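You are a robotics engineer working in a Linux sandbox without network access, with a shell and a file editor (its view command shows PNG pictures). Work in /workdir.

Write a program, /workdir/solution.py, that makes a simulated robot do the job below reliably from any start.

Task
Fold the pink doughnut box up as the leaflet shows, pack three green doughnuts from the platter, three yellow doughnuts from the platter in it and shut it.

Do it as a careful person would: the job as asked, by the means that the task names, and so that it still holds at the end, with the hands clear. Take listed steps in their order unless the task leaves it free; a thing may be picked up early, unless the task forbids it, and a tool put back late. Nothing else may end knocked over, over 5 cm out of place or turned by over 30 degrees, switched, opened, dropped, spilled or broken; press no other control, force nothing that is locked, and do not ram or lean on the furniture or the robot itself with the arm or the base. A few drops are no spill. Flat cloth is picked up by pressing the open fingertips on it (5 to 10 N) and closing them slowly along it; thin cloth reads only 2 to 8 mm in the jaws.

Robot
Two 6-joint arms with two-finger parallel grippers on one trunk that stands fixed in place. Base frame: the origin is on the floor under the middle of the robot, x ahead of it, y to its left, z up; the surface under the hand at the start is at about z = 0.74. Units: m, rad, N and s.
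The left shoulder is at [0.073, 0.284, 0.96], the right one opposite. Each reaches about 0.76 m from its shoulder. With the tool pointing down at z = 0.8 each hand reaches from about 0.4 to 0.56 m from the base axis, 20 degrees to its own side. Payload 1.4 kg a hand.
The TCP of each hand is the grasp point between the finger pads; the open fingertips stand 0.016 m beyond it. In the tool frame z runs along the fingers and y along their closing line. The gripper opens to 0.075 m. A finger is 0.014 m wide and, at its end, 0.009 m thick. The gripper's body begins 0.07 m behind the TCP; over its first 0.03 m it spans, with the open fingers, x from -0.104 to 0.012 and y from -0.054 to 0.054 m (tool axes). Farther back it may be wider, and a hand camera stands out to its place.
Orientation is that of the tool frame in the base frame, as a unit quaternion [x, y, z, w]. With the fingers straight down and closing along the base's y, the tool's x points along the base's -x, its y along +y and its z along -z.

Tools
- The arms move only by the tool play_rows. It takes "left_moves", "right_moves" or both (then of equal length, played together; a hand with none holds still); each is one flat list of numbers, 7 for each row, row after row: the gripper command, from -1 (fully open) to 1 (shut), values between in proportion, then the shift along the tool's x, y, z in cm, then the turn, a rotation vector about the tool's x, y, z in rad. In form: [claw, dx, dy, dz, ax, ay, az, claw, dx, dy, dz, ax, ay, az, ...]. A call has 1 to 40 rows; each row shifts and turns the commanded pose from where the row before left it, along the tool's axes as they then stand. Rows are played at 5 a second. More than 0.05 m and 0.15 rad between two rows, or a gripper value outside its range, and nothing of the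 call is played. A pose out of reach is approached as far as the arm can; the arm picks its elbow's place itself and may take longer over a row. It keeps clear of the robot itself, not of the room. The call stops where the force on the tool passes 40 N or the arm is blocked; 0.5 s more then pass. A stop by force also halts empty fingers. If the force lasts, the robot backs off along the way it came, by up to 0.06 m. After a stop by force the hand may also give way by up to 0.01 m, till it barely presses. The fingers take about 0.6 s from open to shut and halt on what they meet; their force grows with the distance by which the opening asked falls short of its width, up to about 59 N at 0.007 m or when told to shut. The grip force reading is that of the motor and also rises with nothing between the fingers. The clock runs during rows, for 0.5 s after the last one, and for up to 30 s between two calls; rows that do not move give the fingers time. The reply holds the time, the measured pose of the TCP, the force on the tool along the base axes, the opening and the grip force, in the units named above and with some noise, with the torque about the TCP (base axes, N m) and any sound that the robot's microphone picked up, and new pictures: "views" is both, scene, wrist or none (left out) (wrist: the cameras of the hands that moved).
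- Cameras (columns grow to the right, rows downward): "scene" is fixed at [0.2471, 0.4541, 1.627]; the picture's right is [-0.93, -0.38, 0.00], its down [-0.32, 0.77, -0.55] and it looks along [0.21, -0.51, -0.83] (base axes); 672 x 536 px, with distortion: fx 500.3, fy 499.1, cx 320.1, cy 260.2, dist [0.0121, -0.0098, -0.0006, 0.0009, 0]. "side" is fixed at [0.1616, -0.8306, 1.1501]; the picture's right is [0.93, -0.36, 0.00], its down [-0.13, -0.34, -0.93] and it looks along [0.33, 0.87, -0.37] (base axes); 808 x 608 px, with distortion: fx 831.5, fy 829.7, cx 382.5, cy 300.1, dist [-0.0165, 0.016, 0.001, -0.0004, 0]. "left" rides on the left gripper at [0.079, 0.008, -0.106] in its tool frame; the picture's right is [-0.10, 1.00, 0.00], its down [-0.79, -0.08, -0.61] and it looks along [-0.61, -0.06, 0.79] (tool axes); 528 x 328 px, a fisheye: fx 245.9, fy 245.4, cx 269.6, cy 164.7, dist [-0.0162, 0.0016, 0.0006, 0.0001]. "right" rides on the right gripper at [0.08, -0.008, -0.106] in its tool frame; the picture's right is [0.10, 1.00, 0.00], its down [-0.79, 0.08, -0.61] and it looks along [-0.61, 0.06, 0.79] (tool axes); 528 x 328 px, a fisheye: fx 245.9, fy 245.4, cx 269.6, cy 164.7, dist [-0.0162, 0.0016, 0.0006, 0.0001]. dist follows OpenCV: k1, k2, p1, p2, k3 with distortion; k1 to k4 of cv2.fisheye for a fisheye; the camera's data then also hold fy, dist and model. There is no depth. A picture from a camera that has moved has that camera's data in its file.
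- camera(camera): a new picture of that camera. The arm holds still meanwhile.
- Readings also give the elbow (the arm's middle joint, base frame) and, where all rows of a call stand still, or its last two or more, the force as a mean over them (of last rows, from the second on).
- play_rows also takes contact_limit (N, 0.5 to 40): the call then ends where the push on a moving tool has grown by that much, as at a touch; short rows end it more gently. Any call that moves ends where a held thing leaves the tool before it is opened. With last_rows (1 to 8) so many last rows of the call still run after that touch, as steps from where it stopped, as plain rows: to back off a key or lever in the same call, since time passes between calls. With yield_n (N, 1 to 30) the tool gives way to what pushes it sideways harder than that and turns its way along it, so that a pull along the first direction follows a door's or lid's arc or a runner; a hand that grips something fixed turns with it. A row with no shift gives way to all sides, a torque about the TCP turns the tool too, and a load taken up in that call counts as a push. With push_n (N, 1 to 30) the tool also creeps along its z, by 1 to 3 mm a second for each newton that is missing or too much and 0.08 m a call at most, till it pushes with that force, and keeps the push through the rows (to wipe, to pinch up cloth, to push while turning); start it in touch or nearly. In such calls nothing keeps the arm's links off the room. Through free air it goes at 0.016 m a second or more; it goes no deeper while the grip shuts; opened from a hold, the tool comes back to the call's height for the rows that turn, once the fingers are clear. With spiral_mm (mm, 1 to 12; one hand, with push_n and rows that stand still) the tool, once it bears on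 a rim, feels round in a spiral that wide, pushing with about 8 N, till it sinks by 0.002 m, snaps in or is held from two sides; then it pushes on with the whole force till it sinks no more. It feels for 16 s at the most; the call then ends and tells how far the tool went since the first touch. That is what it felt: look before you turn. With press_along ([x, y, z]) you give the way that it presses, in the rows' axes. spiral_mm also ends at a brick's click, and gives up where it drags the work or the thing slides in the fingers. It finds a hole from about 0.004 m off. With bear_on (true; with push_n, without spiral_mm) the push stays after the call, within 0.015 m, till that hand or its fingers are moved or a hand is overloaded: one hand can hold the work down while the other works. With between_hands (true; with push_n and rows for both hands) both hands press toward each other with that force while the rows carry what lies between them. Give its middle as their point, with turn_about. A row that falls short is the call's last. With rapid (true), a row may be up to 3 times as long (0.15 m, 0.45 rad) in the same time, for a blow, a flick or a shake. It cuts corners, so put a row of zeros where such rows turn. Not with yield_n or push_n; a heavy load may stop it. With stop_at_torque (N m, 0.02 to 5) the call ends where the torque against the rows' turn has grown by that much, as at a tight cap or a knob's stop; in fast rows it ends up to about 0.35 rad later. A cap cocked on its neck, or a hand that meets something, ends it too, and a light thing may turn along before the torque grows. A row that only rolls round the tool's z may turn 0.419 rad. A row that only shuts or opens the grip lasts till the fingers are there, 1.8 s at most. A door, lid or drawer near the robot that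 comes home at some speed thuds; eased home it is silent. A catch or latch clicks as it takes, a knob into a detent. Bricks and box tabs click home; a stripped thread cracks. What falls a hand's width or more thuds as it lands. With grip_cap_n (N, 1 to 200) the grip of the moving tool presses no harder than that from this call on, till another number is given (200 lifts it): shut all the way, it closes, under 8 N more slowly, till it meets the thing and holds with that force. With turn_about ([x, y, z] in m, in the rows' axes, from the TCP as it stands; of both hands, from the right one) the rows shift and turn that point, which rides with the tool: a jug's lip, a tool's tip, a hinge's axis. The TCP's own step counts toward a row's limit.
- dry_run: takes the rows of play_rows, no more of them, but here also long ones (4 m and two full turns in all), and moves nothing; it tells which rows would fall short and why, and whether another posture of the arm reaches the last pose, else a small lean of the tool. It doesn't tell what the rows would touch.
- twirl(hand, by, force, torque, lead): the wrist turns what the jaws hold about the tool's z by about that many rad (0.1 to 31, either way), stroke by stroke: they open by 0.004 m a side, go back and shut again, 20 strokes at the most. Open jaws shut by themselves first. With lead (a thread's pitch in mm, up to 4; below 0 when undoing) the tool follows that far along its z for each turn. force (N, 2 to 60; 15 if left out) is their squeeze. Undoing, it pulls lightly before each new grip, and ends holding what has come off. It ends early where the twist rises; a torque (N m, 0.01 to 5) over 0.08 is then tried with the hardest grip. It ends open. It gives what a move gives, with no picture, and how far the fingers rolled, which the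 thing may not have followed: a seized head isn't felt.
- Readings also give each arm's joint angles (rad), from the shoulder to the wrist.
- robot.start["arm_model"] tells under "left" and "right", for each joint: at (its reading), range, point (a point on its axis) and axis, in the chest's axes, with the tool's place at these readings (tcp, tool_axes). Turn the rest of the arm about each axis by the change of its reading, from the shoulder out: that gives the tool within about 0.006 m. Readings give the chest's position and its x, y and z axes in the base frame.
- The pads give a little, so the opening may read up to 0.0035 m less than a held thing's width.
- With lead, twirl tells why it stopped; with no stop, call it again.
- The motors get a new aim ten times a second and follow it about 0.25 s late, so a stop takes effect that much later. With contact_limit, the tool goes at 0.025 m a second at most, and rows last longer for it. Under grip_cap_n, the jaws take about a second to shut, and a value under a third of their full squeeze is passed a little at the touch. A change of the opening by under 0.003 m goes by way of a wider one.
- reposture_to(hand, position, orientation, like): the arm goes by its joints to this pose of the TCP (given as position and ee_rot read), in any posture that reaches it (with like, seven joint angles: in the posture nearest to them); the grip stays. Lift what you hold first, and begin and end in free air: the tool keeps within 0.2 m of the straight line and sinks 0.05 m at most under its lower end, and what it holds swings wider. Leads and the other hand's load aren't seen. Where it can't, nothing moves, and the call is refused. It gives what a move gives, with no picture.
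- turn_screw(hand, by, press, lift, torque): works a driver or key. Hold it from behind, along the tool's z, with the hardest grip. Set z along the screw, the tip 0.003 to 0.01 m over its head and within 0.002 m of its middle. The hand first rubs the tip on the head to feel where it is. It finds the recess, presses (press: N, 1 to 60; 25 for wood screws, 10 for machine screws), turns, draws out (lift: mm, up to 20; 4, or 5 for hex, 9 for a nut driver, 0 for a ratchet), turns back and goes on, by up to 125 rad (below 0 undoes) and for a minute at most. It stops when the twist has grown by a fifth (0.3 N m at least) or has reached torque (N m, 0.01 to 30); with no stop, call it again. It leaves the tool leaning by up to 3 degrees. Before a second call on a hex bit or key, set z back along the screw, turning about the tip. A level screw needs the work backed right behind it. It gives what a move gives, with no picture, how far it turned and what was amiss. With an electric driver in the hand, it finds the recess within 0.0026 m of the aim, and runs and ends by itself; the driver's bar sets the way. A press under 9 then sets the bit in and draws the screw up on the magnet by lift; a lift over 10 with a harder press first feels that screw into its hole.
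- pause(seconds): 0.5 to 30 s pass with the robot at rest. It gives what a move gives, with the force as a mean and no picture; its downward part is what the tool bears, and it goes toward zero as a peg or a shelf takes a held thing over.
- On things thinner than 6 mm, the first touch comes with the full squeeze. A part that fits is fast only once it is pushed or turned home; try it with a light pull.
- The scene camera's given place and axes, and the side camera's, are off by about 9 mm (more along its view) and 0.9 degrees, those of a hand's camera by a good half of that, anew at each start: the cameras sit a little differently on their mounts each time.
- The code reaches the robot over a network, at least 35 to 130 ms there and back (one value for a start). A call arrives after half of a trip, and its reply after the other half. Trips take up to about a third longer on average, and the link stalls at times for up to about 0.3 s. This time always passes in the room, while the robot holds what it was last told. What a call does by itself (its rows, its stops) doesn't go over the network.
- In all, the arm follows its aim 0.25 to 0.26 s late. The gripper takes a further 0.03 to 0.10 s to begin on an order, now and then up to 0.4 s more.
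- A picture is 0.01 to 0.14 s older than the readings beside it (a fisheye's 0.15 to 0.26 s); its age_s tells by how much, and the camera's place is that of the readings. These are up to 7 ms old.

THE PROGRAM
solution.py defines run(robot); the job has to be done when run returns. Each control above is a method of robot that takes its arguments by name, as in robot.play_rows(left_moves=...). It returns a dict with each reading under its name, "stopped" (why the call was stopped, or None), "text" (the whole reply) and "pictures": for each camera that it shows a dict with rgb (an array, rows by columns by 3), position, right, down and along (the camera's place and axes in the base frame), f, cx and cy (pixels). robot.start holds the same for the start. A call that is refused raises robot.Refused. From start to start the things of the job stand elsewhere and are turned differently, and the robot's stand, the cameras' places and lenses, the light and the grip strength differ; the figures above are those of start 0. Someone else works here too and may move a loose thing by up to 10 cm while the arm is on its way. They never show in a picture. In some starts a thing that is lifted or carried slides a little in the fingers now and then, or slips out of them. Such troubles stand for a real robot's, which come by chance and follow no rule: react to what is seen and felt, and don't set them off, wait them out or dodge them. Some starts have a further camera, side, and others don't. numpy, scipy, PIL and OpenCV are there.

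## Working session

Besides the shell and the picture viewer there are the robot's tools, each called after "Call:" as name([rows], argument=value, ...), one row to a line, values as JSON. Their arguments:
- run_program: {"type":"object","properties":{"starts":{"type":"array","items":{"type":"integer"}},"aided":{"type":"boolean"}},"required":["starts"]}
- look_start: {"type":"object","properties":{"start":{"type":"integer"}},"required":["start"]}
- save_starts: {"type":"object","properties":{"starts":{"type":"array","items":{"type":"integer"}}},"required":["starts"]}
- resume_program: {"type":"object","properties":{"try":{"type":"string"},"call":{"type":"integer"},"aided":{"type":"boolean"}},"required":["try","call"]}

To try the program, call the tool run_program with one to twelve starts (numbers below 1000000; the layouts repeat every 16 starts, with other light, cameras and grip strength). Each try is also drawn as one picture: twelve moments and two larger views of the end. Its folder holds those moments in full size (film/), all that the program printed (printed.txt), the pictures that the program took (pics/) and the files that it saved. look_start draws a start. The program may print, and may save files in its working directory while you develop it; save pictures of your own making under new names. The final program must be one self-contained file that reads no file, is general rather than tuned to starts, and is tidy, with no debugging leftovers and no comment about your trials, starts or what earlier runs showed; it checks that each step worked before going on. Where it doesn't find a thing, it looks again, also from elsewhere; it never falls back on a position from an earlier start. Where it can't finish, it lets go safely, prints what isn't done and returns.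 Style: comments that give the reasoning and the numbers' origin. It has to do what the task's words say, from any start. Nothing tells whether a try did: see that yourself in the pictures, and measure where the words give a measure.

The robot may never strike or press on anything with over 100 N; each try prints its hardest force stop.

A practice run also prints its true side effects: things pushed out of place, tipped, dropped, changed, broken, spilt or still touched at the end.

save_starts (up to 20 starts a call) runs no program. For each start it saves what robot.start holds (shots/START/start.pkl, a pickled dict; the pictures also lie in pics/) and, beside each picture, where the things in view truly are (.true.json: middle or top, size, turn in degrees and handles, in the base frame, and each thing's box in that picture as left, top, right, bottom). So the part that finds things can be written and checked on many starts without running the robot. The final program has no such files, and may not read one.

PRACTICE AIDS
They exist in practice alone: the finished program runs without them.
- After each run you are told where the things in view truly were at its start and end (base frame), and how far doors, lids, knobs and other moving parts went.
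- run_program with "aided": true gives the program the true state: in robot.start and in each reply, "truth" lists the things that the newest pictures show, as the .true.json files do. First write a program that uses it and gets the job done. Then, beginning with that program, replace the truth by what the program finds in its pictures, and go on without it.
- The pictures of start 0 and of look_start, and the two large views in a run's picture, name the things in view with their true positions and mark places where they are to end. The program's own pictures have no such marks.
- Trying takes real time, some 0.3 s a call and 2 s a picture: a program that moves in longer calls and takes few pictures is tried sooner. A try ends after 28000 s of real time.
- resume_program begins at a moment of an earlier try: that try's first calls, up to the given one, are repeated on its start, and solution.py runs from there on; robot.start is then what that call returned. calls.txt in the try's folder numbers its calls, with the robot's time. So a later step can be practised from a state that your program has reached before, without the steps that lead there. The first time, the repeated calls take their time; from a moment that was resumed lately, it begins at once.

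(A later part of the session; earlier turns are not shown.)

```bash
cd /workdir; cat src/h_tray.py
```

```text
# ----------------------------------------------------------------------------- ears and walls

def pin(rig, arm, spot, lean, yaw, towards, push=(0, 0, 0)):
    """Bring the shut fingers over that spot of the bottom. Returns the steps that hold it down with 13 N, and those back."""
    def plan():
        box = rig.box
        R, p = hand_down(box.yaw + yaw, lean, box.yaw + towards), apply(box.T, (*spot, CARD + 0.001 + 0.009 * sin(lean)))
        return [Step(placed(p - 0.11 * R[:, 2], R), 0), Step(placed(p + 0.006 * UP, R))] + [
            Step(placed(p, R), None, force, p) for force in (-6 * UP, -9 * UP, box.T[:3, :3] @ push - 13 * UP)]

    rig.approach(arm, plan()[0])
    return plan()[1:], plan()[2::-1]


def behind_front(box, x, y, z, lean, push=0.0):
    """The right hand's shut fingers, leaning in over the platter, with their tips' leading edge at that point of the box."""
    R = hand_down(box.yaw, lean, box.yaw + 90)
    return Step(placed(apply(box.T, (x, y, z)), R, (0, 0.0085, 0.015)), 0, push * box.T[:3, 1])


def brace(rig, x):
    """Set the right hand's fingers against the front wall, so that the box can't slide or spin that way.
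    Returns the steps that take them away."""
    rig.approach(rig.right, behind_front(rig.box, x, -0.11, 0.09, 35))
    rig.move(rig.right, [behind_front(rig.box, x, y, 0.042, 35) for y in (-0.095, -0.0835)])
    return [behind_front(rig.box, x, -0.1, 0.045, 35), behind_front(rig.box, x, -0.15, 0.11, 35)]


def twist_steps(box, name, side, top, lean, sink=0.0):
    """Grip an ear from above and turn it about its upright crease, while its side leans by `lean`.
    The hand presses down and inwards, so that the table's friction keeps the box from turning along."""
    panel = PANELS[name]
    sx, sy = np.sign(panel.hinge[0]), panel.out[1]
    start, stands, rest = max(-8, box.angle[name]), box.angle[panel.parent], kept(top) + 4
    # On the far back ear the fingers' fin points to the crease, and would meet the side at 137 degrees: lean it away.
    pitch, along = (-15, 0.121) if name == "far back ear" else (0, 0.117)

    def step(angle, lean, ask, force=0.0, lift=0.0, inside=0.055):
        frame = box.copy(angles={name: angle, panel.parent: lean}).frames()[name]
        p = apply(frame, (sx * (0.132 + lift - sink), sy * along, CARD / 2))
        y, z = side * frame[:3, 2], -sx * frame[:3, 0]
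        T = pitched(placed(p, np.array([np.cross(y, z), y, z]).T), p, pitch)
        return Step(T, ask, -force * UP, apply(box.T, (sx * 0.106, sy * (0.079 - inside), 0)))

    wide = 0.035 + 0.05 * sin(start - box.angle[name])
    take = [step(start, stands, wide, lift=0.058), step(start, stands, wide), step(start, stands, 0)]
    turn = [step(start, lean, 0, 4)] + [step(a, lean, 0, 8) for a in np.linspace(start, top, max(3, int((top - start) / 6.3)))]
    away = [step(rest + (top - rest) * f, lean, 0, 2.4 + 4 * f, inside=0.055 * f * f) for f in np.linspace(1, 0, 10)[1:]]
    away += [step(rest, stands, 0), step(rest, stands, 0.025), step(rest, stands, 0.025, lift=0.063)]
    return take, turn, away


def twist(rig, name, top, prop=None):
    """`prop` is where along the front wall the right hand braces the box meanwhile."""
    arm = rig.left

    def plan(side, **more):
        return twist_steps(rig.box, name, side, top, lean, **more)

    # A side that leans outwards presses its ear's foot on the blank less, and suits the wrist on the far side.
    for lean in (88,) if "back" in name else (79, 82, 85) if "far" in name else (83,):
        side, margin = arm.choose((1, -1), lambda side: plan(side)[0][1:2] + plan(side)[1][::-5][::-1])
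        if margin > 0.06:
            break
    if margin < -0.005:
        raise Failed(f"the {name} is out of reach")
    rig.approach(arm, plan(side)[0][0])
    take, _, _ = plan(side)
    box = rig.box
    free = None if prop is None else brace(rig, prop)
    rig.box = box
    if rig.move(arm, take, rest=3) and arm.holds_card():
        _, turn, away = plan(side, sink=(inv(take[-1].T) @ arm.pose())[2, 3])
        rig.withdraw(arm, away, rig.move(arm, turn, pace=0.02, rest=24))
        rig.box.angle[name] = kept(top)
    else:
        rig.let_go(arm)
    rig.look(arm, {name: (-30, 100)})
    if free:
        rig.move(rig.right, free)


def tilt_steps(box, side, top):
    """Take the tray by its near front ear and rock it forwards, so that the table bends the front wall up."""
    c, near = Crease(box, "front wall", 0, side), Crease(box, "near side")
    p, foot = apply(box.T, (-0.075, -0.079, 0.0265)), c.point(0, -CARD / 2)
    under = p - UP * (p[2] - foot[2])

    def step(angle, ask, force=0.0, moment=0.0, lift=0.0):
        T = turn_about(foot, c.axis, -np.radians(angle)) @ placed(p + lift * UP, c.hand(0))
        return Step(T, ask, -force * UP, under + c.out * moment / max(force, 1))

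    take = [step(0, 0.04, lift=0.061), step(0, 0.04), step(0, 0)]
    rock = [step(a, 0, 7, 0.47 * min(1, a / YIELD)) for a in np.linspace(0, top, 2 + int(top / 4))]
    away = [step(a, 0, 3.5, 0.47 * np.interp(a, (kept(top), top), (0.1, 0.6))) for a in np.linspace(top, 0, 8)[1:]]
    # A side rests anywhere within some 10 degrees: leave this one upright.
    upright = turn_about(near.origin, near.axis, np.radians(9)) @ take[-1].T
    away += [step(0, 0, lift=0.002), Step(upright, 0, -4 * UP, p), Step(upright, 0, -4 * UP, p), Step(upright, 0.025),
             step(0, 0.025, lift=0.061)]
    return take, rock, away


def tilt(rig, top=55):
    arm = rig.left
    side = pick(arm, (1, -1), lambda side: tilt_steps(rig.box, side, top)[1][::7])
    rig.approach(arm, tilt_steps(rig.box, side, top)[0][0])
    take, rock, away = tilt_steps(rig.box, side, top)
    if rig.move(arm, take, rest=3) and arm.holds_card():
        rig.withdraw(arm, away, rig.move(arm, rock, pace=0.02, rest=15))
        rig.box.angle["front wall"] = kept(top)
    else:
        rig.let_go(arm)
    rig.look(arm, {"front wall": (0, 45)})


TABS = 2  # on the inner wall; each clicks as it goes home
ROLLED = {"front wall": 90, "wall top": 80, "inner wall": 100}
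SPRUNG = {"front wall": 52, "wall top": 54, "inner wall": 60}  # what the creases keep if the tabs don't hold


def inner_end(c, pitch, p, roll, width, inward=0.0, down=0.0, back=0.0):
    """The middle of the inner finger's end is at p and pushes so."""
    T = placed(p, c.hand(roll), (0, -c.side * (width / 2 + 0.0045), 0.0115))
    return Step(pitched(T, p, pitch) @ pose((0, 0, -back)), width, -inward * c.out - down * c.up, p)


def over_steps(c, pitch):
    """One finger pushes the front wall upright, and its flap on over the ears, which are the fulcrum."""
    def wall(angle, width, push=0.0, off=0.0, back=0.0):
        roll = np.interp(angle, (45, 85), (-22, -10))
        p = c.turned(angle, 0.101, -CARD / 2) + (0.005 + off - 0.009 * sin(22 + roll)) * c.out - 0.007 * c.up
        return inner_end(c, pitch, p, roll, width, push, 0.3 * push, back)

    up = [wall(c.angle, 0, off=0.012, back=0.06), wall(c.angle, 0, off=0.012)]
    up += [wall(a, 0 if a < 72 else 0.06, np.interp(a, (c.angle, 60, 90), (0, 4, 4.2))) for a in np.linspace(c.angle, 90, 12)]
    # The finger's end is round, 6 mm in radius. It slips unless its force stays within 20 degrees of the flap's normal.
    over = []
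    for a in np.linspace(0, 91, 14):
        p = c.point(np.interp(a, (60, 90), (-0.002, 0.003)) - 0.045 * sin(a) + 0.0062 * cos(a), 0.049 + 0.045 * cos(a) + 0.0062 * sin(a))
        way, force = a + np.interp(a, (60, 75), (8, 18)), 8.9 * np.interp(a, (0, 25, 70, 90), (0.5, 1, 1.05, 1.1))
        over.append(inner_end(c, pitch, p, np.interp(a, (0, 90), (-10, -20)), 0.06, force * cos(way), force * sin(way)))
    return [up, over[:7], over[7:11], over[11:]]


def again_steps(c, pitch):
    """The outer finger pushes a wall that has sprung back upright again, while the inner one passes over its flap."""
    def wall(angle, width, push=0.0, off=0.0, back=0.0):
        p = c.turned(angle, 0.038, -CARD / 2 - off)
        T = pitched(c.by_outer(p, np.interp(angle, (50, 90), (-38, -25)), width), p, pitch) @ pose((0, 0, -back))
        return Step(T, width, push * unit(c.turned(angle, 0.038) - p), p)

    return [[wall(50, OPEN, off=0.01, back=0.06), wall(50, OPEN, off=0.01)]
            + [wall(a, OPEN, (a - 50) / 6) for a in range(50, 91, 5)] + [wall(90, 0.05, 4)]]


def down_steps(c, pitch):
    """The jaws close, with the outer finger outside the wall, as the inner one presses the flap down."""
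    steps = []
    for a in np.linspace(8, 66, 9):
        run = 0.039 * cos(a) + 0.0062 * sin(a)
        p = c.point(np.interp(a, (8, 30, 60, 85), (-0.006, -0.004, -0.004, -0.007)) - run, 0.0485 - 0.039 * sin(a) + 0.0062 * cos(a))
        roll = np.interp(a, (8, 55), (-20, 0))
        width = (0.0085 + run) / cos(roll) - 0.0045 + np.interp(a, (8, 25), (0.004, -0.0005))
        steps.append(inner_end(c, pitch, p, roll, width, np.interp(a, (8, 30, 60), (-3, -2, 3)), np.interp(a, (8, 20, 40, 85), (11, 12, 9, 3))))
        if len(steps) > 1 and abs(width - steps[-2].width) < 0.0032:
            steps[-1].width = steps[-2].width
    return [steps[:2], steps[2:], [astride(c, pitch, 0.024, 0.01, inwards=0.008), astride(c, pitch, 0.011, 0.008)]]


def astride(c, pitch, width, z, down=0.0, inwards=0.0):
    """The jaws on both sides of the doubled wall, with the tips at the height z."""
    p = c.point(-0.0035 - inwards, z)
    return Step(pitched(placed(p, c.hand(0)), p, pitch), width, -down * c.up, p)


def latch(rig, c, pitch):
    """The tabs now stand on the bottom, and drop into their slots only where the doubled wall is 9.5 to 10.5 mm thick.
    So squeeze it to about that low down, then drag its inner half down with a light grip; a little tighter each round."""
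    arm, strokes = rig.right, []
    for low, high in ((0.0092, 0.009), (0.0086, 0.0085), (0.008, 0.009), (0.0074, 0.008)):
        strokes += [[astride(c, pitch, 0.014, 0.007), astride(c, pitch, low, 0.007)],
                    [astride(c, pitch, 0.016, 0.007), astride(c, pitch, 0.016, 0.023), astride(c, pitch, high, 0.023)],
                    [astride(c, pitch, high, z, down) for z, down in ((0.023, 10), (0.016, 16), (0.008, 18))]]
    for stroke in strokes:
        if rig.clicks < TABS:
            rig.squeeze(arm, stroke, rest=5)
    z = max(0.012, arm.tips()[2] - rig.box.z)
    if not rig.squeeze(arm, [astride(c, pitch, None, z), astride(c, pitch, 0.03, z), astride(c, pitch, 0.03, 0.12)], pace=0.02):
        rig.let_go(arm)


def roll(rig):
    """Roll the front wall over the ears, and get its tabs into their slots."""
    arm = rig.right
    first = again_steps if rig.box.angle["wall top"] > 30 else over_steps

    def plan(side, pitch):
        c = Crease(rig.box, "front wall", 0, side)
        return first(c, pitch) + down_steps(c, pitch)

    def sampled(option):
        return sum(plan(*option), [])[1::6] + plan(*option)[-1]

    # The hand leans no more than the arm's reach demands.
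    (side, pitch), margin = arm.choose([(side, pitch) for side in (1, -1) for pitch in (10, -10)], sampled)
    if margin < -0.005:
        side, pitch = pick(arm, [(side, pitch) for side in (1, -1) for pitch in (20, -20)], sampled)
    press, free = pin(rig, rig.left, (0, 0.05), 35, -90, -90, push=(0, -3, 0))
    rig.move(rig.left, press)
    try:
        rig.approach(arm, plan(side, pitch)[0][0])
        # The pauses between the parts let the arm, which trails its rows, and the creases catch up.
        parts = plan(side, pitch)
        while parts and rig.squeeze(arm, parts[0], rest=1):
            parts.pop(0)
    finally:
        rig.move(rig.left, free)
    if len(parts) < 2:
        latch(rig, Crease(rig.box, "front wall", 0, side), pitch)
    else:
        rig.let_go(arm)
    rig.park(arm)
    # Once its flap is creased, the wall either stands doubled or has sprung back; its own angle tells which.
    creased = len(parts) < 6
    if creased:
        rig.box.angle.update(ROLLED)
    rig.goto(rig.left, rig.lookout(rig.left, apply(rig.box.T, (0, -0.06, 0))), picture=True)
    rig.look(rig.left, {"front wall": (20, 92)}, instead=SPRUNG if creased and rig.clicks < TABS else None)
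    if creased and rig.box.angle["front wall"] < 80:
        rig.box.angle.update(SPRUNG)


def seat(rig):
    """Press on the doubled wall, so that the tabs go right home."""
    def plan():
        R, p = hand_down(rig.box.yaw, 10, rig.box.yaw + 90), apply(rig.box.T, (0, -0.079, 0.0525))
        return [Step(placed(p + 0.05 * UP, R), 0), Step(placed(p + 0.005 * UP, R)), Step(placed(p, R), None, -12 * UP, p)]

    rig.approach(rig.right, plan()[0])
    steps = plan()
    rig.move(rig.right, steps[1:], rest=5)
    rig.withdraw(rig.right, steps[1::-1])


# ----------------------------------------------------------------------------- back wall and lid

def lift_steps(box, top):
    """Take the lid by its standing flap and swing it up, keeping it taut: the crease farthest from the hand yields."""
    def step(angle, ask, force=0.0, pull=0.0, lift=0.0):
        c = Crease(box.copy(angles={"back wall": angle}), "lid flap", 0.03)
        T = turn_about(c.origin, c.axis, np.radians(-3 * angle / top)) @ placed(c.point(0, 0.018 + lift), c.hand(0))
        return Step(T, ask, force * c.up + pull * c.out, c.origin)

    start, rest = box.angle["back wall"], kept(top)
    return ([step(start, 0.04, lift=0.06), step(start, 0.04), step(start, 0)],
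            [step(a, 0, 2.1 * min(1, (a - start) / YIELD), 5) for a in np.linspace(start, top, 10)],
            [step(rest + 8, 0, 1, 3), step(rest, 0), step(rest, 0.04), step(rest, 0.04, lift=0.06)])


def lift_back(rig, press):
    """The right hand plays `press` only once the jaws have shut, since they jolt the box."""
    arm = rig.left
    rig.approach(arm, lift_steps(rig.box, 52)[0][0])
    take, swing, away = lift_steps(rig.box, 52)
    if rig.move(arm, take, rest=3) and arm.holds_card() and rig.move(rig.right, press):
        rig.withdraw(arm, away, rig.move(arm, swing, rest=20))
        rig.box.angle["back wall"] = 17
    else:
        rig.let_go(arm)
    rig.look(arm, {"back wall": (0, 35)}, drift=0.003)


def shove(box, wall, lid, depth, moment=0.0, off=0.0, lift=0.0):
    """The shut fingers' flank, set upright, pushes level against the lid's end from behind; the tips are `depth` below it."""
    end = Crease(box.copy(angles={"back wall": wall, "lid": lid}), "lid flap").point(0.0015, -0.0015)
    y = box.T[:3, 1]
    T = placed(end + (lift - depth) * UP + off * y, Crease(box, "back wall").hand(-22), (0, -0.009, 0.015))
    return Step(T, 0, -moment / (end[2] - box.z) * y, end)


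def raise_back(rig):
    """Push the back wall upright and hold it there; it then keeps about half of that."""
    arm, box, start = rig.left, rig.box, rig.box.angle["back wall"]
    rig.goto(arm, shove(box, start, 0, 0.026, off=0.02, lift=0.09))
    steps = [shove(box, start, 0, 0.026, off=0.02)]
    steps += [shove(box, a, 0, np.interp(a, (16, 60), (0.026, 0.018)), np.interp(a, (start, start + 30), (0, 0.42)))
              for a in np.linspace(start, 90, 12)]
    done = rig.move(arm, steps + [shove(box, 90, 10, 0.018, 0.4)], rest=25)
    away = [shove(box, a, 0, 0.018, np.interp(a, (55, 90), (0, 0.15))) for a in (85, 70, 55, 45)]
    rig.withdraw(arm, away + [shove(box, 45, 0, 0.018, lift=0.09)], done)
    rig.box.angle["back wall"] = 45
    rig.look(arm, {"back wall": (0, 65)}, drift=0.004)


def on_lid(box, lid, moment, drag=0.0, lift=0.0):
    """The shut fingers' tips push on the lid well short of its end, where they can't buckle it, with the back wall upright."""
    c = Crease(box.copy(angles={"back wall": 90, "lid": lid}), "lid flap")
    short = np.interp(lid, (0, 35), (0.022, 0.036))
    p = c.point(-short, -0.0015)
    T = placed(p + lift * UP, Crease(box, "back wall").hand(-22), (0, np.interp(lid, (63, 73), (-0.008, 0.008)), 0.0155))
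    return Step(T, 0, moment / (0.152 - short) * (c.up - drag * c.out), p)


def shut(rig):
    """The left hand brings back wall and lid over while the right one holds the box, then tucks the flap in behind the wall."""
    left, right = rig.left, rig.right
    free = brace(rig, 0)
    box, wall = rig.box, rig.box.angle["back wall"]
    if wall < 75:
        lid = 0 if box.angle["lid"] < 12 else min(box.angle["lid"], 25)
        begin = [shove(box, wall - 5, lid, 0.03, off=0.02, lift=lift) for lift in (0.1, 0)]
        begin += [shove(box, a, lid, 0.022, np.interp(a, (wall, 90), (0, 0.2))) for a in np.linspace(wall, 90, 5)]
    else:
        lid = min(box.angle["lid"], 60) - 8
        begin = [on_lid(box, lid, 0, lift=lift) for lift in (0.1, 0)]

    def over(first, last):
        return [on_lid(box, a, np.interp(a, (0, 14), (0.15, 0.42)), 0.5 * (a < 42)) for a in range(first, last + 1, 4) if a > lid]

    def play(arm, steps, rest):
        # A wing or the flap that has landed on a wall keeps the hand back by more than its usual centimetre.
        return not steps or rig.move(arm, steps, rest=rest) and np.linalg.norm(arm.pose()[:3, 3] - steps[-1].T[:3, 3]) < 0.022

    strokes = ((left, begin[1:], 1), (left, over(4, 20), 1), (left, over(24, 40), 1), (left, over(44, 56), 1),
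               (right, [behind_front(box, 0, y, z, 45) for y, z in ((-0.1, 0.045), (-0.105, 0.08))], 0),
               (left, over(60, 68), 10),
               (right, [behind_front(box, 0, -0.075, 0.078, 45, 1), behind_front(box, 0, -0.064, 0.076, 45, 3)], 3),
               (left, [on_lid(box, a, 0.42) for a in (72, 76, 80)], 3),
               (right, [behind_front(box, 0, y, z, 45) for y, z in ((-0.09, 0.08), (-0.16, 0.12))], 0),
               (left, [on_lid(box, 85, 0.42), on_lid(box, 90, 0.5), on_lid(box, 90, 1.1, -0.2)], 50))
    if rig.goto(left, begin[0]) and all(play(*stroke) for stroke in strokes):
        rig.move(left, [on_lid(box, 90, 0.5), on_lid(box, 90, 0), on_lid(box, 90, 0, lift=0.01)])
        rig.withdraw(left, [on_lid(box, 90, 0, lift=0.14)])
    else:
        rig.move(right, free[1:])
        back = [Step(step.T) for step in (begin + over(4, 88))[::-1]]
        rig.withdraw(left, back, finished=False)
    rig.box.angle.update({"back wall": 90, "lid": 90})
```

```bash
cd /workdir; cat src/j_job.py
```

```text
# ----------------------------------------------------------------------------- the job
# The left arm does most of the folding. Its wrist and the robot's body leave each stroke only a narrow range of places,
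# so the box is moved between them; the table's edge, the leaflet and the platter shift those places.

def prepare(rig):
    def attempt(_):
        views = rig.calibrate()
        rig.room = views and Room(views, rig.box)

    until(lambda: rig.room and rig.room.front, attempt, 3, "the flat box or the table's edge was not found")
    survey(rig)
    middle = np.median([d.place for d in rig.doughnuts], axis=0)
    rig.room.add_platter(sorted(rig.doughnuts, key=lambda d: np.linalg.norm(d.place - middle))[:6])
    rig.park(rig.right)


def stand_up(rig, name, top, least, station=None, along=0.0, **more):
    """Fold a flap that lies flat, taking it `along` from its middle, till it stands by itself at `least` degrees or more."""
    def attempt(_):
        if station is not None:
            carry(rig, station, 0.022)
        else:
            shift = shortfall(rig, name)
            if shift.max() > 0.01 and strokes[-3:] != [slide] * 3:
                slide(rig, shift)
                return strokes.append(slide)
        # A finger gets under an edge at about 15 degrees; where it has just failed to, the edge must come up farther.
        if rig.box.angle[name] < (22 if strokes[-1] is fold else 13):
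            pinch(rig, name, strokes.count(pinch), along)
            strokes.append(pinch)
        else:
            fold(rig, name, top, along=along, **more)
            strokes.append(fold)

    strokes = [None]
    until(lambda: rig.box.angle[name] >= least, attempt, 24, f"the {name} does not stand")


def turn_in(rig, name, least, station, **more):
    def attempt(k):
        carry(rig, station)
        twist(rig, name, 146 + 2 * k, **more)

    until(lambda: rig.box.angle[name] >= least, attempt, 5, f"the {name} is not turned in")


def stations(room):
    """Where the box lies for each kind of stroke."""
    # The flat front reaches 0.19 m towards the platter, the rolled one 0.085 m.
    y, close = max(0.28, room.platter_y() + 0.215), room.platter_y() + 0.11
    # Half raised, it passes over the rim but not the doughnuts. The farther left it lies, the nearer the right arm needs it.
    roll_y = max(0.19, close, room.platter_y(ROWS) + 0.183)
    roll_x = max(0.37 - 2 * (roll_y - 0.19), 0.28, room.front + 0.055)
    # Work on the near side keeps clear of the robot's body from x = 0.392 on, and presses on the table 0.106 m from the middle.
    near = max(np.clip(room.back - 0.15, 0.392, 0.405), room.front + 0.125)
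    # The whole front wall must bear on the table while it is rocked on, or the tray spins.
    outwards = max(0, room.front + 0.118 - 0.365)
    tilt = (0.365 + outwards, max(y + 0.01, 0.29 + 0.7 * outwards), 0)
    # For packing, the box comes as near to the right arm as it can without overhanging the table's edge, where it would tip.
    packing = (max(0.34, room.front + 0.105), max(0.08, close), 0)
    return {"side": (min(0.405, room.back - 0.165), y, 0),
            "near front ear": (near, y, 0), "far front ear": tilt, "tilt": tilt,
            "roll": (roll_x, roll_y, 0),
            "near back ear": (near, max(0.17, close), 0), "far back ear": (min(near, 0.405), max(0.17, close), 0),
            "near wing": (max(near, room.front + 0.18), max(0.17, close), 0), "far wing": (0.38, max(0.25, close), 0),
            "back wall": (0.37, max(0.14, close), 0), "packing": packing}


def fold_sides(rig):
    at = stations(rig.room)
    # The near one first: later the wrist would hit the far one.
    stand_up(rig, "near side", 152, 83, via=at["side"], to=at["side"])
    stand_up(rig, "far side", 152, 83, at["side"], via=at["near front ear"], to=at["near front ear"])


def fold_front_ears(rig):
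    for name in ("near front ear", "far front ear"):
        turn_in(rig, name, 72, stations(rig.room)[name])


def lift_front(rig):
    def attempt(_):
        carry(rig, stations(rig.room)["tilt"])
        tilt(rig)

    until(lambda: rig.box.angle["front wall"] > 18, attempt, 6, "the front wall is not raised")


def roll_front(rig):
    def attempt(_):
        rig.park(rig.right)
        carry(rig, stations(rig.room)["roll"], by=None if rig.box.angle["wall top"] else "far side")
        roll(rig)
        if rig.clicks < TABS and rig.box.angle["front wall"] > 80:
            rig.park(rig.left)
            seat(rig)

    until(lambda: rig.clicks >= TABS, attempt, 5, "the front wall's tabs have not clicked home")
    rig.park(rig.right)
    held = {**ROLLED, **dict.fromkeys(["near side", "far side", "near front ear", "far front ear"], 90)}
    rig.box, rig.locked = rig.box.copy(angles=held), set(held)


def fold_back_ears(rig):
    """Below 80 degrees an ear's foot stands so far out on the back wall that it wedges it."""
    for name, prop in (("near back ear", 0.03), ("far back ear", -0.03)):
        turn_in(rig, name, 81, stations(rig.room)[name], prop=prop)
    rig.park(rig.right)


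WING, FLAP = 145, 128


def crease_lid(rig):
    """Wings and flap can only be got at while the lid lies flat. Left at about 85 and 75 degrees, they still
    find their way in (a wing at 82 may land on its wall), and then press on the walls hard enough to keep the lid shut."""
    at = stations(rig.room)
    stand_up(rig, "near wing", WING, 82, at["near wing"])
    stand_up(rig, "far wing", WING, 82, at["far wing"])
    # Off the middle, or the gripper's body would bend the far wing out again.
    stand_up(rig, "lid flap", FLAP, 68, at["far wing"], along=-0.035)


def fold_back(rig):
    def attempt(_):
        carry(rig, stations(rig.room)["back wall"], 0.02)
        rig.goto(rig.left, lift_steps(rig.box, 52)[0][0])
        press, free = pin(rig, rig.right, (-0.04, 0), 28, 0, 90)
        try:
            if rig.box.angle["back wall"] < 12:
                lift_back(rig, press)
            if rig.box.angle["back wall"] >= 12 and rig.move(rig.right, press):
                raise_back(rig)
        finally:
            rig.withdraw(rig.right, free, finished=False)

    until(lambda: rig.box.angle["back wall"] > 33, attempt, 4, "the back wall is not raised")


def shut_lid(rig):
    def attempt(_):
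        if rig.box.angle["back wall"] < 60:
            carry(rig, stations(rig.room)["packing"], 0.05)
        shut(rig)
        rig.park(rig.right)
        # Give the lid time to spring open, if it is going to.
        rig.take(rig.robot.pause(seconds=8))
        rig.look(rig.left, {"lid": (10, 95)}, instead={"back wall": 45, "lid": 20})

    def done():
        # A picture tells better whether the lid is level than how its two creases share the turn.
        return rig.box.angle["back wall"] > 80 and rig.box.angle["back wall"] + rig.box.angle["lid"] > 173

    until(done, attempt, 4, "the lid does not stay shut")


def hands_off(rig):
    for arm in (rig.left, rig.right):
        if arm.tips()[2] < TABLE + 0.08:
            rig.let_go(arm)
    rig.park(rig.right)
    rig.park(rig.left)


def carry_out(rig, step):
    """Each step goes on from the state it finds, so one that fails gets a second go after a fresh look from above."""
    try:
        step(rig)
    except Failed:
        if step is prepare:
            raise
        hands_off(rig)
        rig.goto(rig.left, rig.lookout(rig.left, rig.box.T[:3, 3], 0, 0.21), picture=True)
        rig.look(rig.left)
        step(rig)


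STEPS = (("finding the box and the doughnuts", prepare), ("folding the sides up", fold_sides),
         ("turning the front ears in", fold_front_ears), ("raising the front wall", lift_front),
         ("rolling the front wall over the ears", roll_front), ("turning the back ears in", fold_back_ears),
         ("creasing the lid's wings and flap", crease_lid), ("raising the back wall", fold_back),
         ("packing the doughnuts", pack), ("shutting the lid", shut_lid))
```

```bash
cd /workdir; for d in runs/09[6-9]_* runs/100_*; do echo -n "$d: "; grep -h "raise_back  at\|lift_back  at" $d/log.txt | tr '\n' ' ' | tr -s ' '; echo; done | cut -c1-200
```

```text
runs/096_start1001:  202 lift_back at[374,147,-7] bw=17 208 raise_back at[371,152,-7] bw=42 
runs/096_start1003:  235 lift_back at[370,147,-14] bw=17 241 raise_back at[371,149,-4] nbe=85 bw=42 
runs/096_start1008:  220 lift_back at[376,144,-5] bw=17 226 raise_back at[376,147,-16] bw=42 
runs/096_start288:  210 lift_back at[370,143,-16] bw=17 216 raise_back at[370,146,-30] bw=42 
runs/097_start304:  221 lift_back at[375,143,-12] bw=18 227 raise_back at[373,147,-17] bw=42 
runs/097_start305:  233 lift_back at[370,159,-13] bw=16 239 raise_back at[368,164,-5] bw=42 
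runs/097_start307:  215 lift_back at[369,144,-19] bw=17 221 raise_back at[367,149,-18] bw=42 
runs/097_start308:  248 lift_back at[367,148,4] bw=16 254 raise_back at[365,153,-1] bw=42 
runs/097_start309:  272 lift_back at[368,142,-5] bw=16 278 raise_back at[368,145,-8] bw=42 
runs/097_start310: 
runs/097_start312:  296 lift_back at[370,200,6] bw=16 302 raise_back at[370,199,15] bw=42 
runs/097_start313: 
runs/097_start314:  222 lift_back at[371,147,-8] bw=17 228 raise_back at[369,154,-7] bw=42 
runs/097_start316:  224 lift_back at[374,144,-10] bw=17 230 raise_back at[373,146,-2] bw=42 
runs/097_start317:  222 lift_back at[372,147,-14] bw=17 228 raise_back at[371,150,-13] bw=42 
runs/097_start319: 
runs/098_start319: 
runs/099_start310:  266 lift_back at[373,145,-10] bw=16 272 raise_back at[373,149,5] bw=42 
runs/099_start313:  211 lift_back at[377,145,-17] bw=17 217 raise_back at[377,147,-6] bw=42 
runs/099_start319:  221 lift_back at[372,146,-13] bw=17 227 raise_back at[370,151,-11] bw=42 
runs/099_start320:  224 lift_back at[372,147,-24] bw=17 230 raise_back at[372,149,-28] bw=42 
runs/099_start321:  222 lift_back at[369,159,-3] bw=17 228 raise_back at[369,162,9] bw=42 
runs/099_start322:  227 lift_back at[374,143,-1] bw=17 233 raise_back at[373,145,5] bw=42 
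runs/099_start323:  231 lift_back at[372,145,-5] bw=17 237 raise_back at[371,147,-7] bw=42 
runs/099_start325:  229 lift_back at[369,146,-12] bw=17 235 raise_back at[369,151,-12] bw=42 
runs/099_start328:  226 lift_back at[373,197,13] bw=16 232 raise_back at[372,200,20] bw=42 
runs/099_start331:  299 lift_back at[373,147,-3] bw=17 305 raise_back at[372,152,2] nbe=85 bw=42 
runs/100_start324:  237 lift_back at[371,147,-3] bw=17 243 raise_back at[370,150,2] bw=42 
runs/100_start327:  198 lift_back at[371,153,-11] bw=17 204 raise_back at[372,155,-5] bw=42 
runs/100_start329:  198 lift_back at[374,144,-11] bw=17 204 raise_back at[372,149,-13] bw=42 
runs/100_start330:  245 lift_back at[370,142,-11] bw=17 251 raise_back at[369,144,-9] bw=42 
runs/100_start332:  207 lift_back at[373,147,5] bw=17 213 raise_back at[372,150,14] bw=42 
runs/100_start333:  219 lift_back at[370,144,0] bw=17 225 raise_back at[368,146,2] bw=42 
runs/100_start334:  192 lift_back at[372,143,-12] bw=17 198 raise_back at[371,144,-3] bw=42 
runs/100_start335:  283 lift_back at[371,147,-73] bw=17 289 raise_back at[368,152,-75] bw=42 
runs/100_start336:  233 lift_back at[375,140,-12] bw=17 239 raise_back at[373,144,-22] bw=42 
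runs/100_start337:  249 lift_back at[370,161,-7] bw=17 255 raise_back at[368,164,2] bw=42 
runs/100_start341:  217 lift_back at[371,144,-2] bw=16 223 raise_back at[372,145,-3] bw=42 
runs/100_start344:  212 lift_back at[371,194,-3] bw=16 218 raise_back at[373,193,7] nbe=85 bw=42 
```

```bash
cd /workdir; sed -n 290,312p runs/100_start332/calls.txt | cut -c1-260; grep -n "" runs/100_start332/log.txt | sed -n '/DONE 8/,$p' | head -30 | cut -c1-250; ls runs/100_start332 runs/100_start332/film; ls runs/100_start332/pics | tail -30
```

```text
290 1102.3 s play_rows
291 1103.7 s play_rows
292 1106.3 s play_rows
293 1110.6 s play_rows
294 1113.3 s play_rows
295 1114.2 s reposture_to
296 1115.8 s play_rows
297 1122.7 s play_rows
298 1124.6 s play_rows
299 1126.4 s play_rows
300 1128.0 s play_rows
301 1129.8 s play_rows
302 1133.0 s play_rows
303 1134.7 s play_rows
304 1143.8 s play_rows
305 1146.5 s play_rows
306 1155.0 s pause
307 1155.0 s camera
308 1172.1 s play_rows
309 1185.9 s play_rows
310 1199.4 s play_rows
311 1204.3 s play_rows
312 1207.0 s reposture_to
133:DONE 8 pack call 292 t1106 cpu203
134:  292 shut  at[338,133,3]
135:    look 307 -0.14 off[1,39,-91] bw90/47 lid43/21 dlid=3
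136:    look 307 0.46 off[2,5,-36] lid26/21 fw83/76 nw92/85 dlid=2
137:    look 308 0.00 off[30,58,-55] bw90/60 lid35/61 dlid=8
138:    look 308 0.00 off[30,58,-55] bw45/60 lid55/61 dlid=8
139:    look 309 0.50 off[10,32,-20] bw92/63 lid18/44
140:    look 309 0.00 off[26,56,-38] bw45/63 lid95/44 dlid=8
141:    look 310 0.49 off[-2,-2,-27] lid19/44
142:  TXT 311 right hand out of reach, approached as far as the arm can: row 12 (row 12: the arm would meet the other arm; short by 0.009 m and 0.122 rad)
143:    look 311 0.38 off[4,24,-7] bw90/59 lid16/44 fw84/76
144:  TXT 313 right hand out of reach, approached as far as the arm can: row 29 (row 29: the arm would meet the robot's body; short by 0.004 m and 0.052 rad)
145:    look 314 0.80 bw92/60 lid18/44 lf73/84
146:  309 shut  Again at[310,74,31] lf=85 bw=59
147:    look 316 0.78 lid19/44 lf74/83 fw84/76
148:  314 shut  at[315,77,36]
149:    look 334 -0.06 off[5,99,-22] bw98/45 lid2/31 fw84/76 nw91/85 nbe94/86
150:    look 334 0.74 off[8,-7,-17] lid34/31 nw91/85
151:    look 335 0.61 off[7,-4,-14]
152:  334 carry  at[337,132,6]
153:  338 shut  at[331,134,-17]
154:    look 349 -0.32 off[-4,29,-22] bw91/49 lid58/32 dlid=2
155:    look 349 0.31 dlid=2
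156:    look 350 0.47 off[10,22,5] bw94/67 lid15/52 lf76/88
157:    look 350 0.63 off[9,-8,3] bw57/67 lid63/52
158:  SECOND GO <run_path>.Failed: the lid does not stay shut
159:    look 352 -1.24 off[5,-4,-3] lid63/32 lf82/75
160:    look 353 -1.79 off[8,-5,1] lid62/32 lf82/75
161:    look 354 -0.54 off[6,-4,8] lid62/32 lf82/75
162:    look 355 0.00 off[9,-8,3] lid63/32 lf82/75
runs/100_start332:
calls.txt
film
film.png
log.txt
look018.pkl
look024.pkl
look025.pkl
look030.pkl
look031.pkl
look036.pkl
look037.pkl
look043.pkl
look044.pkl
look049.pkl
look050.pkl
look055.pkl
look056.pkl
look060.pkl
look061.pkl
look064.pkl
look065.pkl
look069.pkl
look070.pkl
look073.pkl
look074.pkl
look077.pkl
look078.pkl
look081.pkl
look082.pkl
look084.pkl
look105.pkl
look106.pkl
look109.pkl
look110.pkl
look111.pkl
look116.pkl
look118.pkl
look119.pkl
look124.pkl
look127.pkl
look133.pkl
look134.pkl
look139.pkl
look140.pkl
look145.pkl
look146.pkl
look149.pkl
look150.pkl
look156.pkl
look157.pkl
look163.pkl
look164.pkl
look169.pkl
look170.pkl
look175.pkl
look176.pkl
look182.pkl
look183.pkl
look189.pkl
look190.pkl
look195.pkl
look196.pkl
look201.pkl
look202.pkl
look205.pkl
look207.pkl
look208.pkl
look212.pkl
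look217.pkl
look220.pkl
look223.pkl
look230.pkl
look240.pkl
look250.pkl
look268.pkl
look278.pkl
look288.pkl
look293.pkl
look307.pkl
look308.pkl
look309.pkl
look310.pkl
look311.pkl
look314.pkl
look316.pkl
look334.pkl
look335.pkl
look338.pkl
look339.pkl
look349.pkl
look350.pkl
look352.pkl
look353.pkl
look354.pkl
look355.pkl
look356.pkl
nuts015.pkl
nuts016.pkl
nuts225.pkl
nuts234.pkl
nuts235.pkl
nuts244.pkl
nuts245.pkl
nuts254.pkl
nuts255.pkl
nuts261.pkl
nuts263.pkl
nuts272.pkl
nuts273.pkl
nuts282.pkl
nuts283.pkl
nuts292.pkl
pics
printed.txt
room.pkl
solution.py
state0.pkl
state1.pkl
state2.pkl
state3.pkl
state4.pkl
state5.pkl
state6.pkl
state7.pkl
state8.pkl

runs/100_start332/film:
00_0s.png
01_51s.png
02_90s.png
03_147s.png
04_221s.png
05_314s.png
06_443s.png
07_624s.png
08_872s.png
09_1031s.png
10_1207s.png
11_1401s.png
368_right.json
368_right.png
370_right.json
370_right.png
385_left.json
385_left.png
389_left.json
389_left.png
390_left.json
390_left.png
393_left.json
393_left.png
394_right.json
394_right.png
401_left.json
401_left.png
404_left.json
404_left.png
405_left.json
405_left.png
408_left.json
408_left.png
409_left.json
409_left.png
410_left.json
410_left.png
411_left.json
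411_left.png
412_left.json
412_left.png
```

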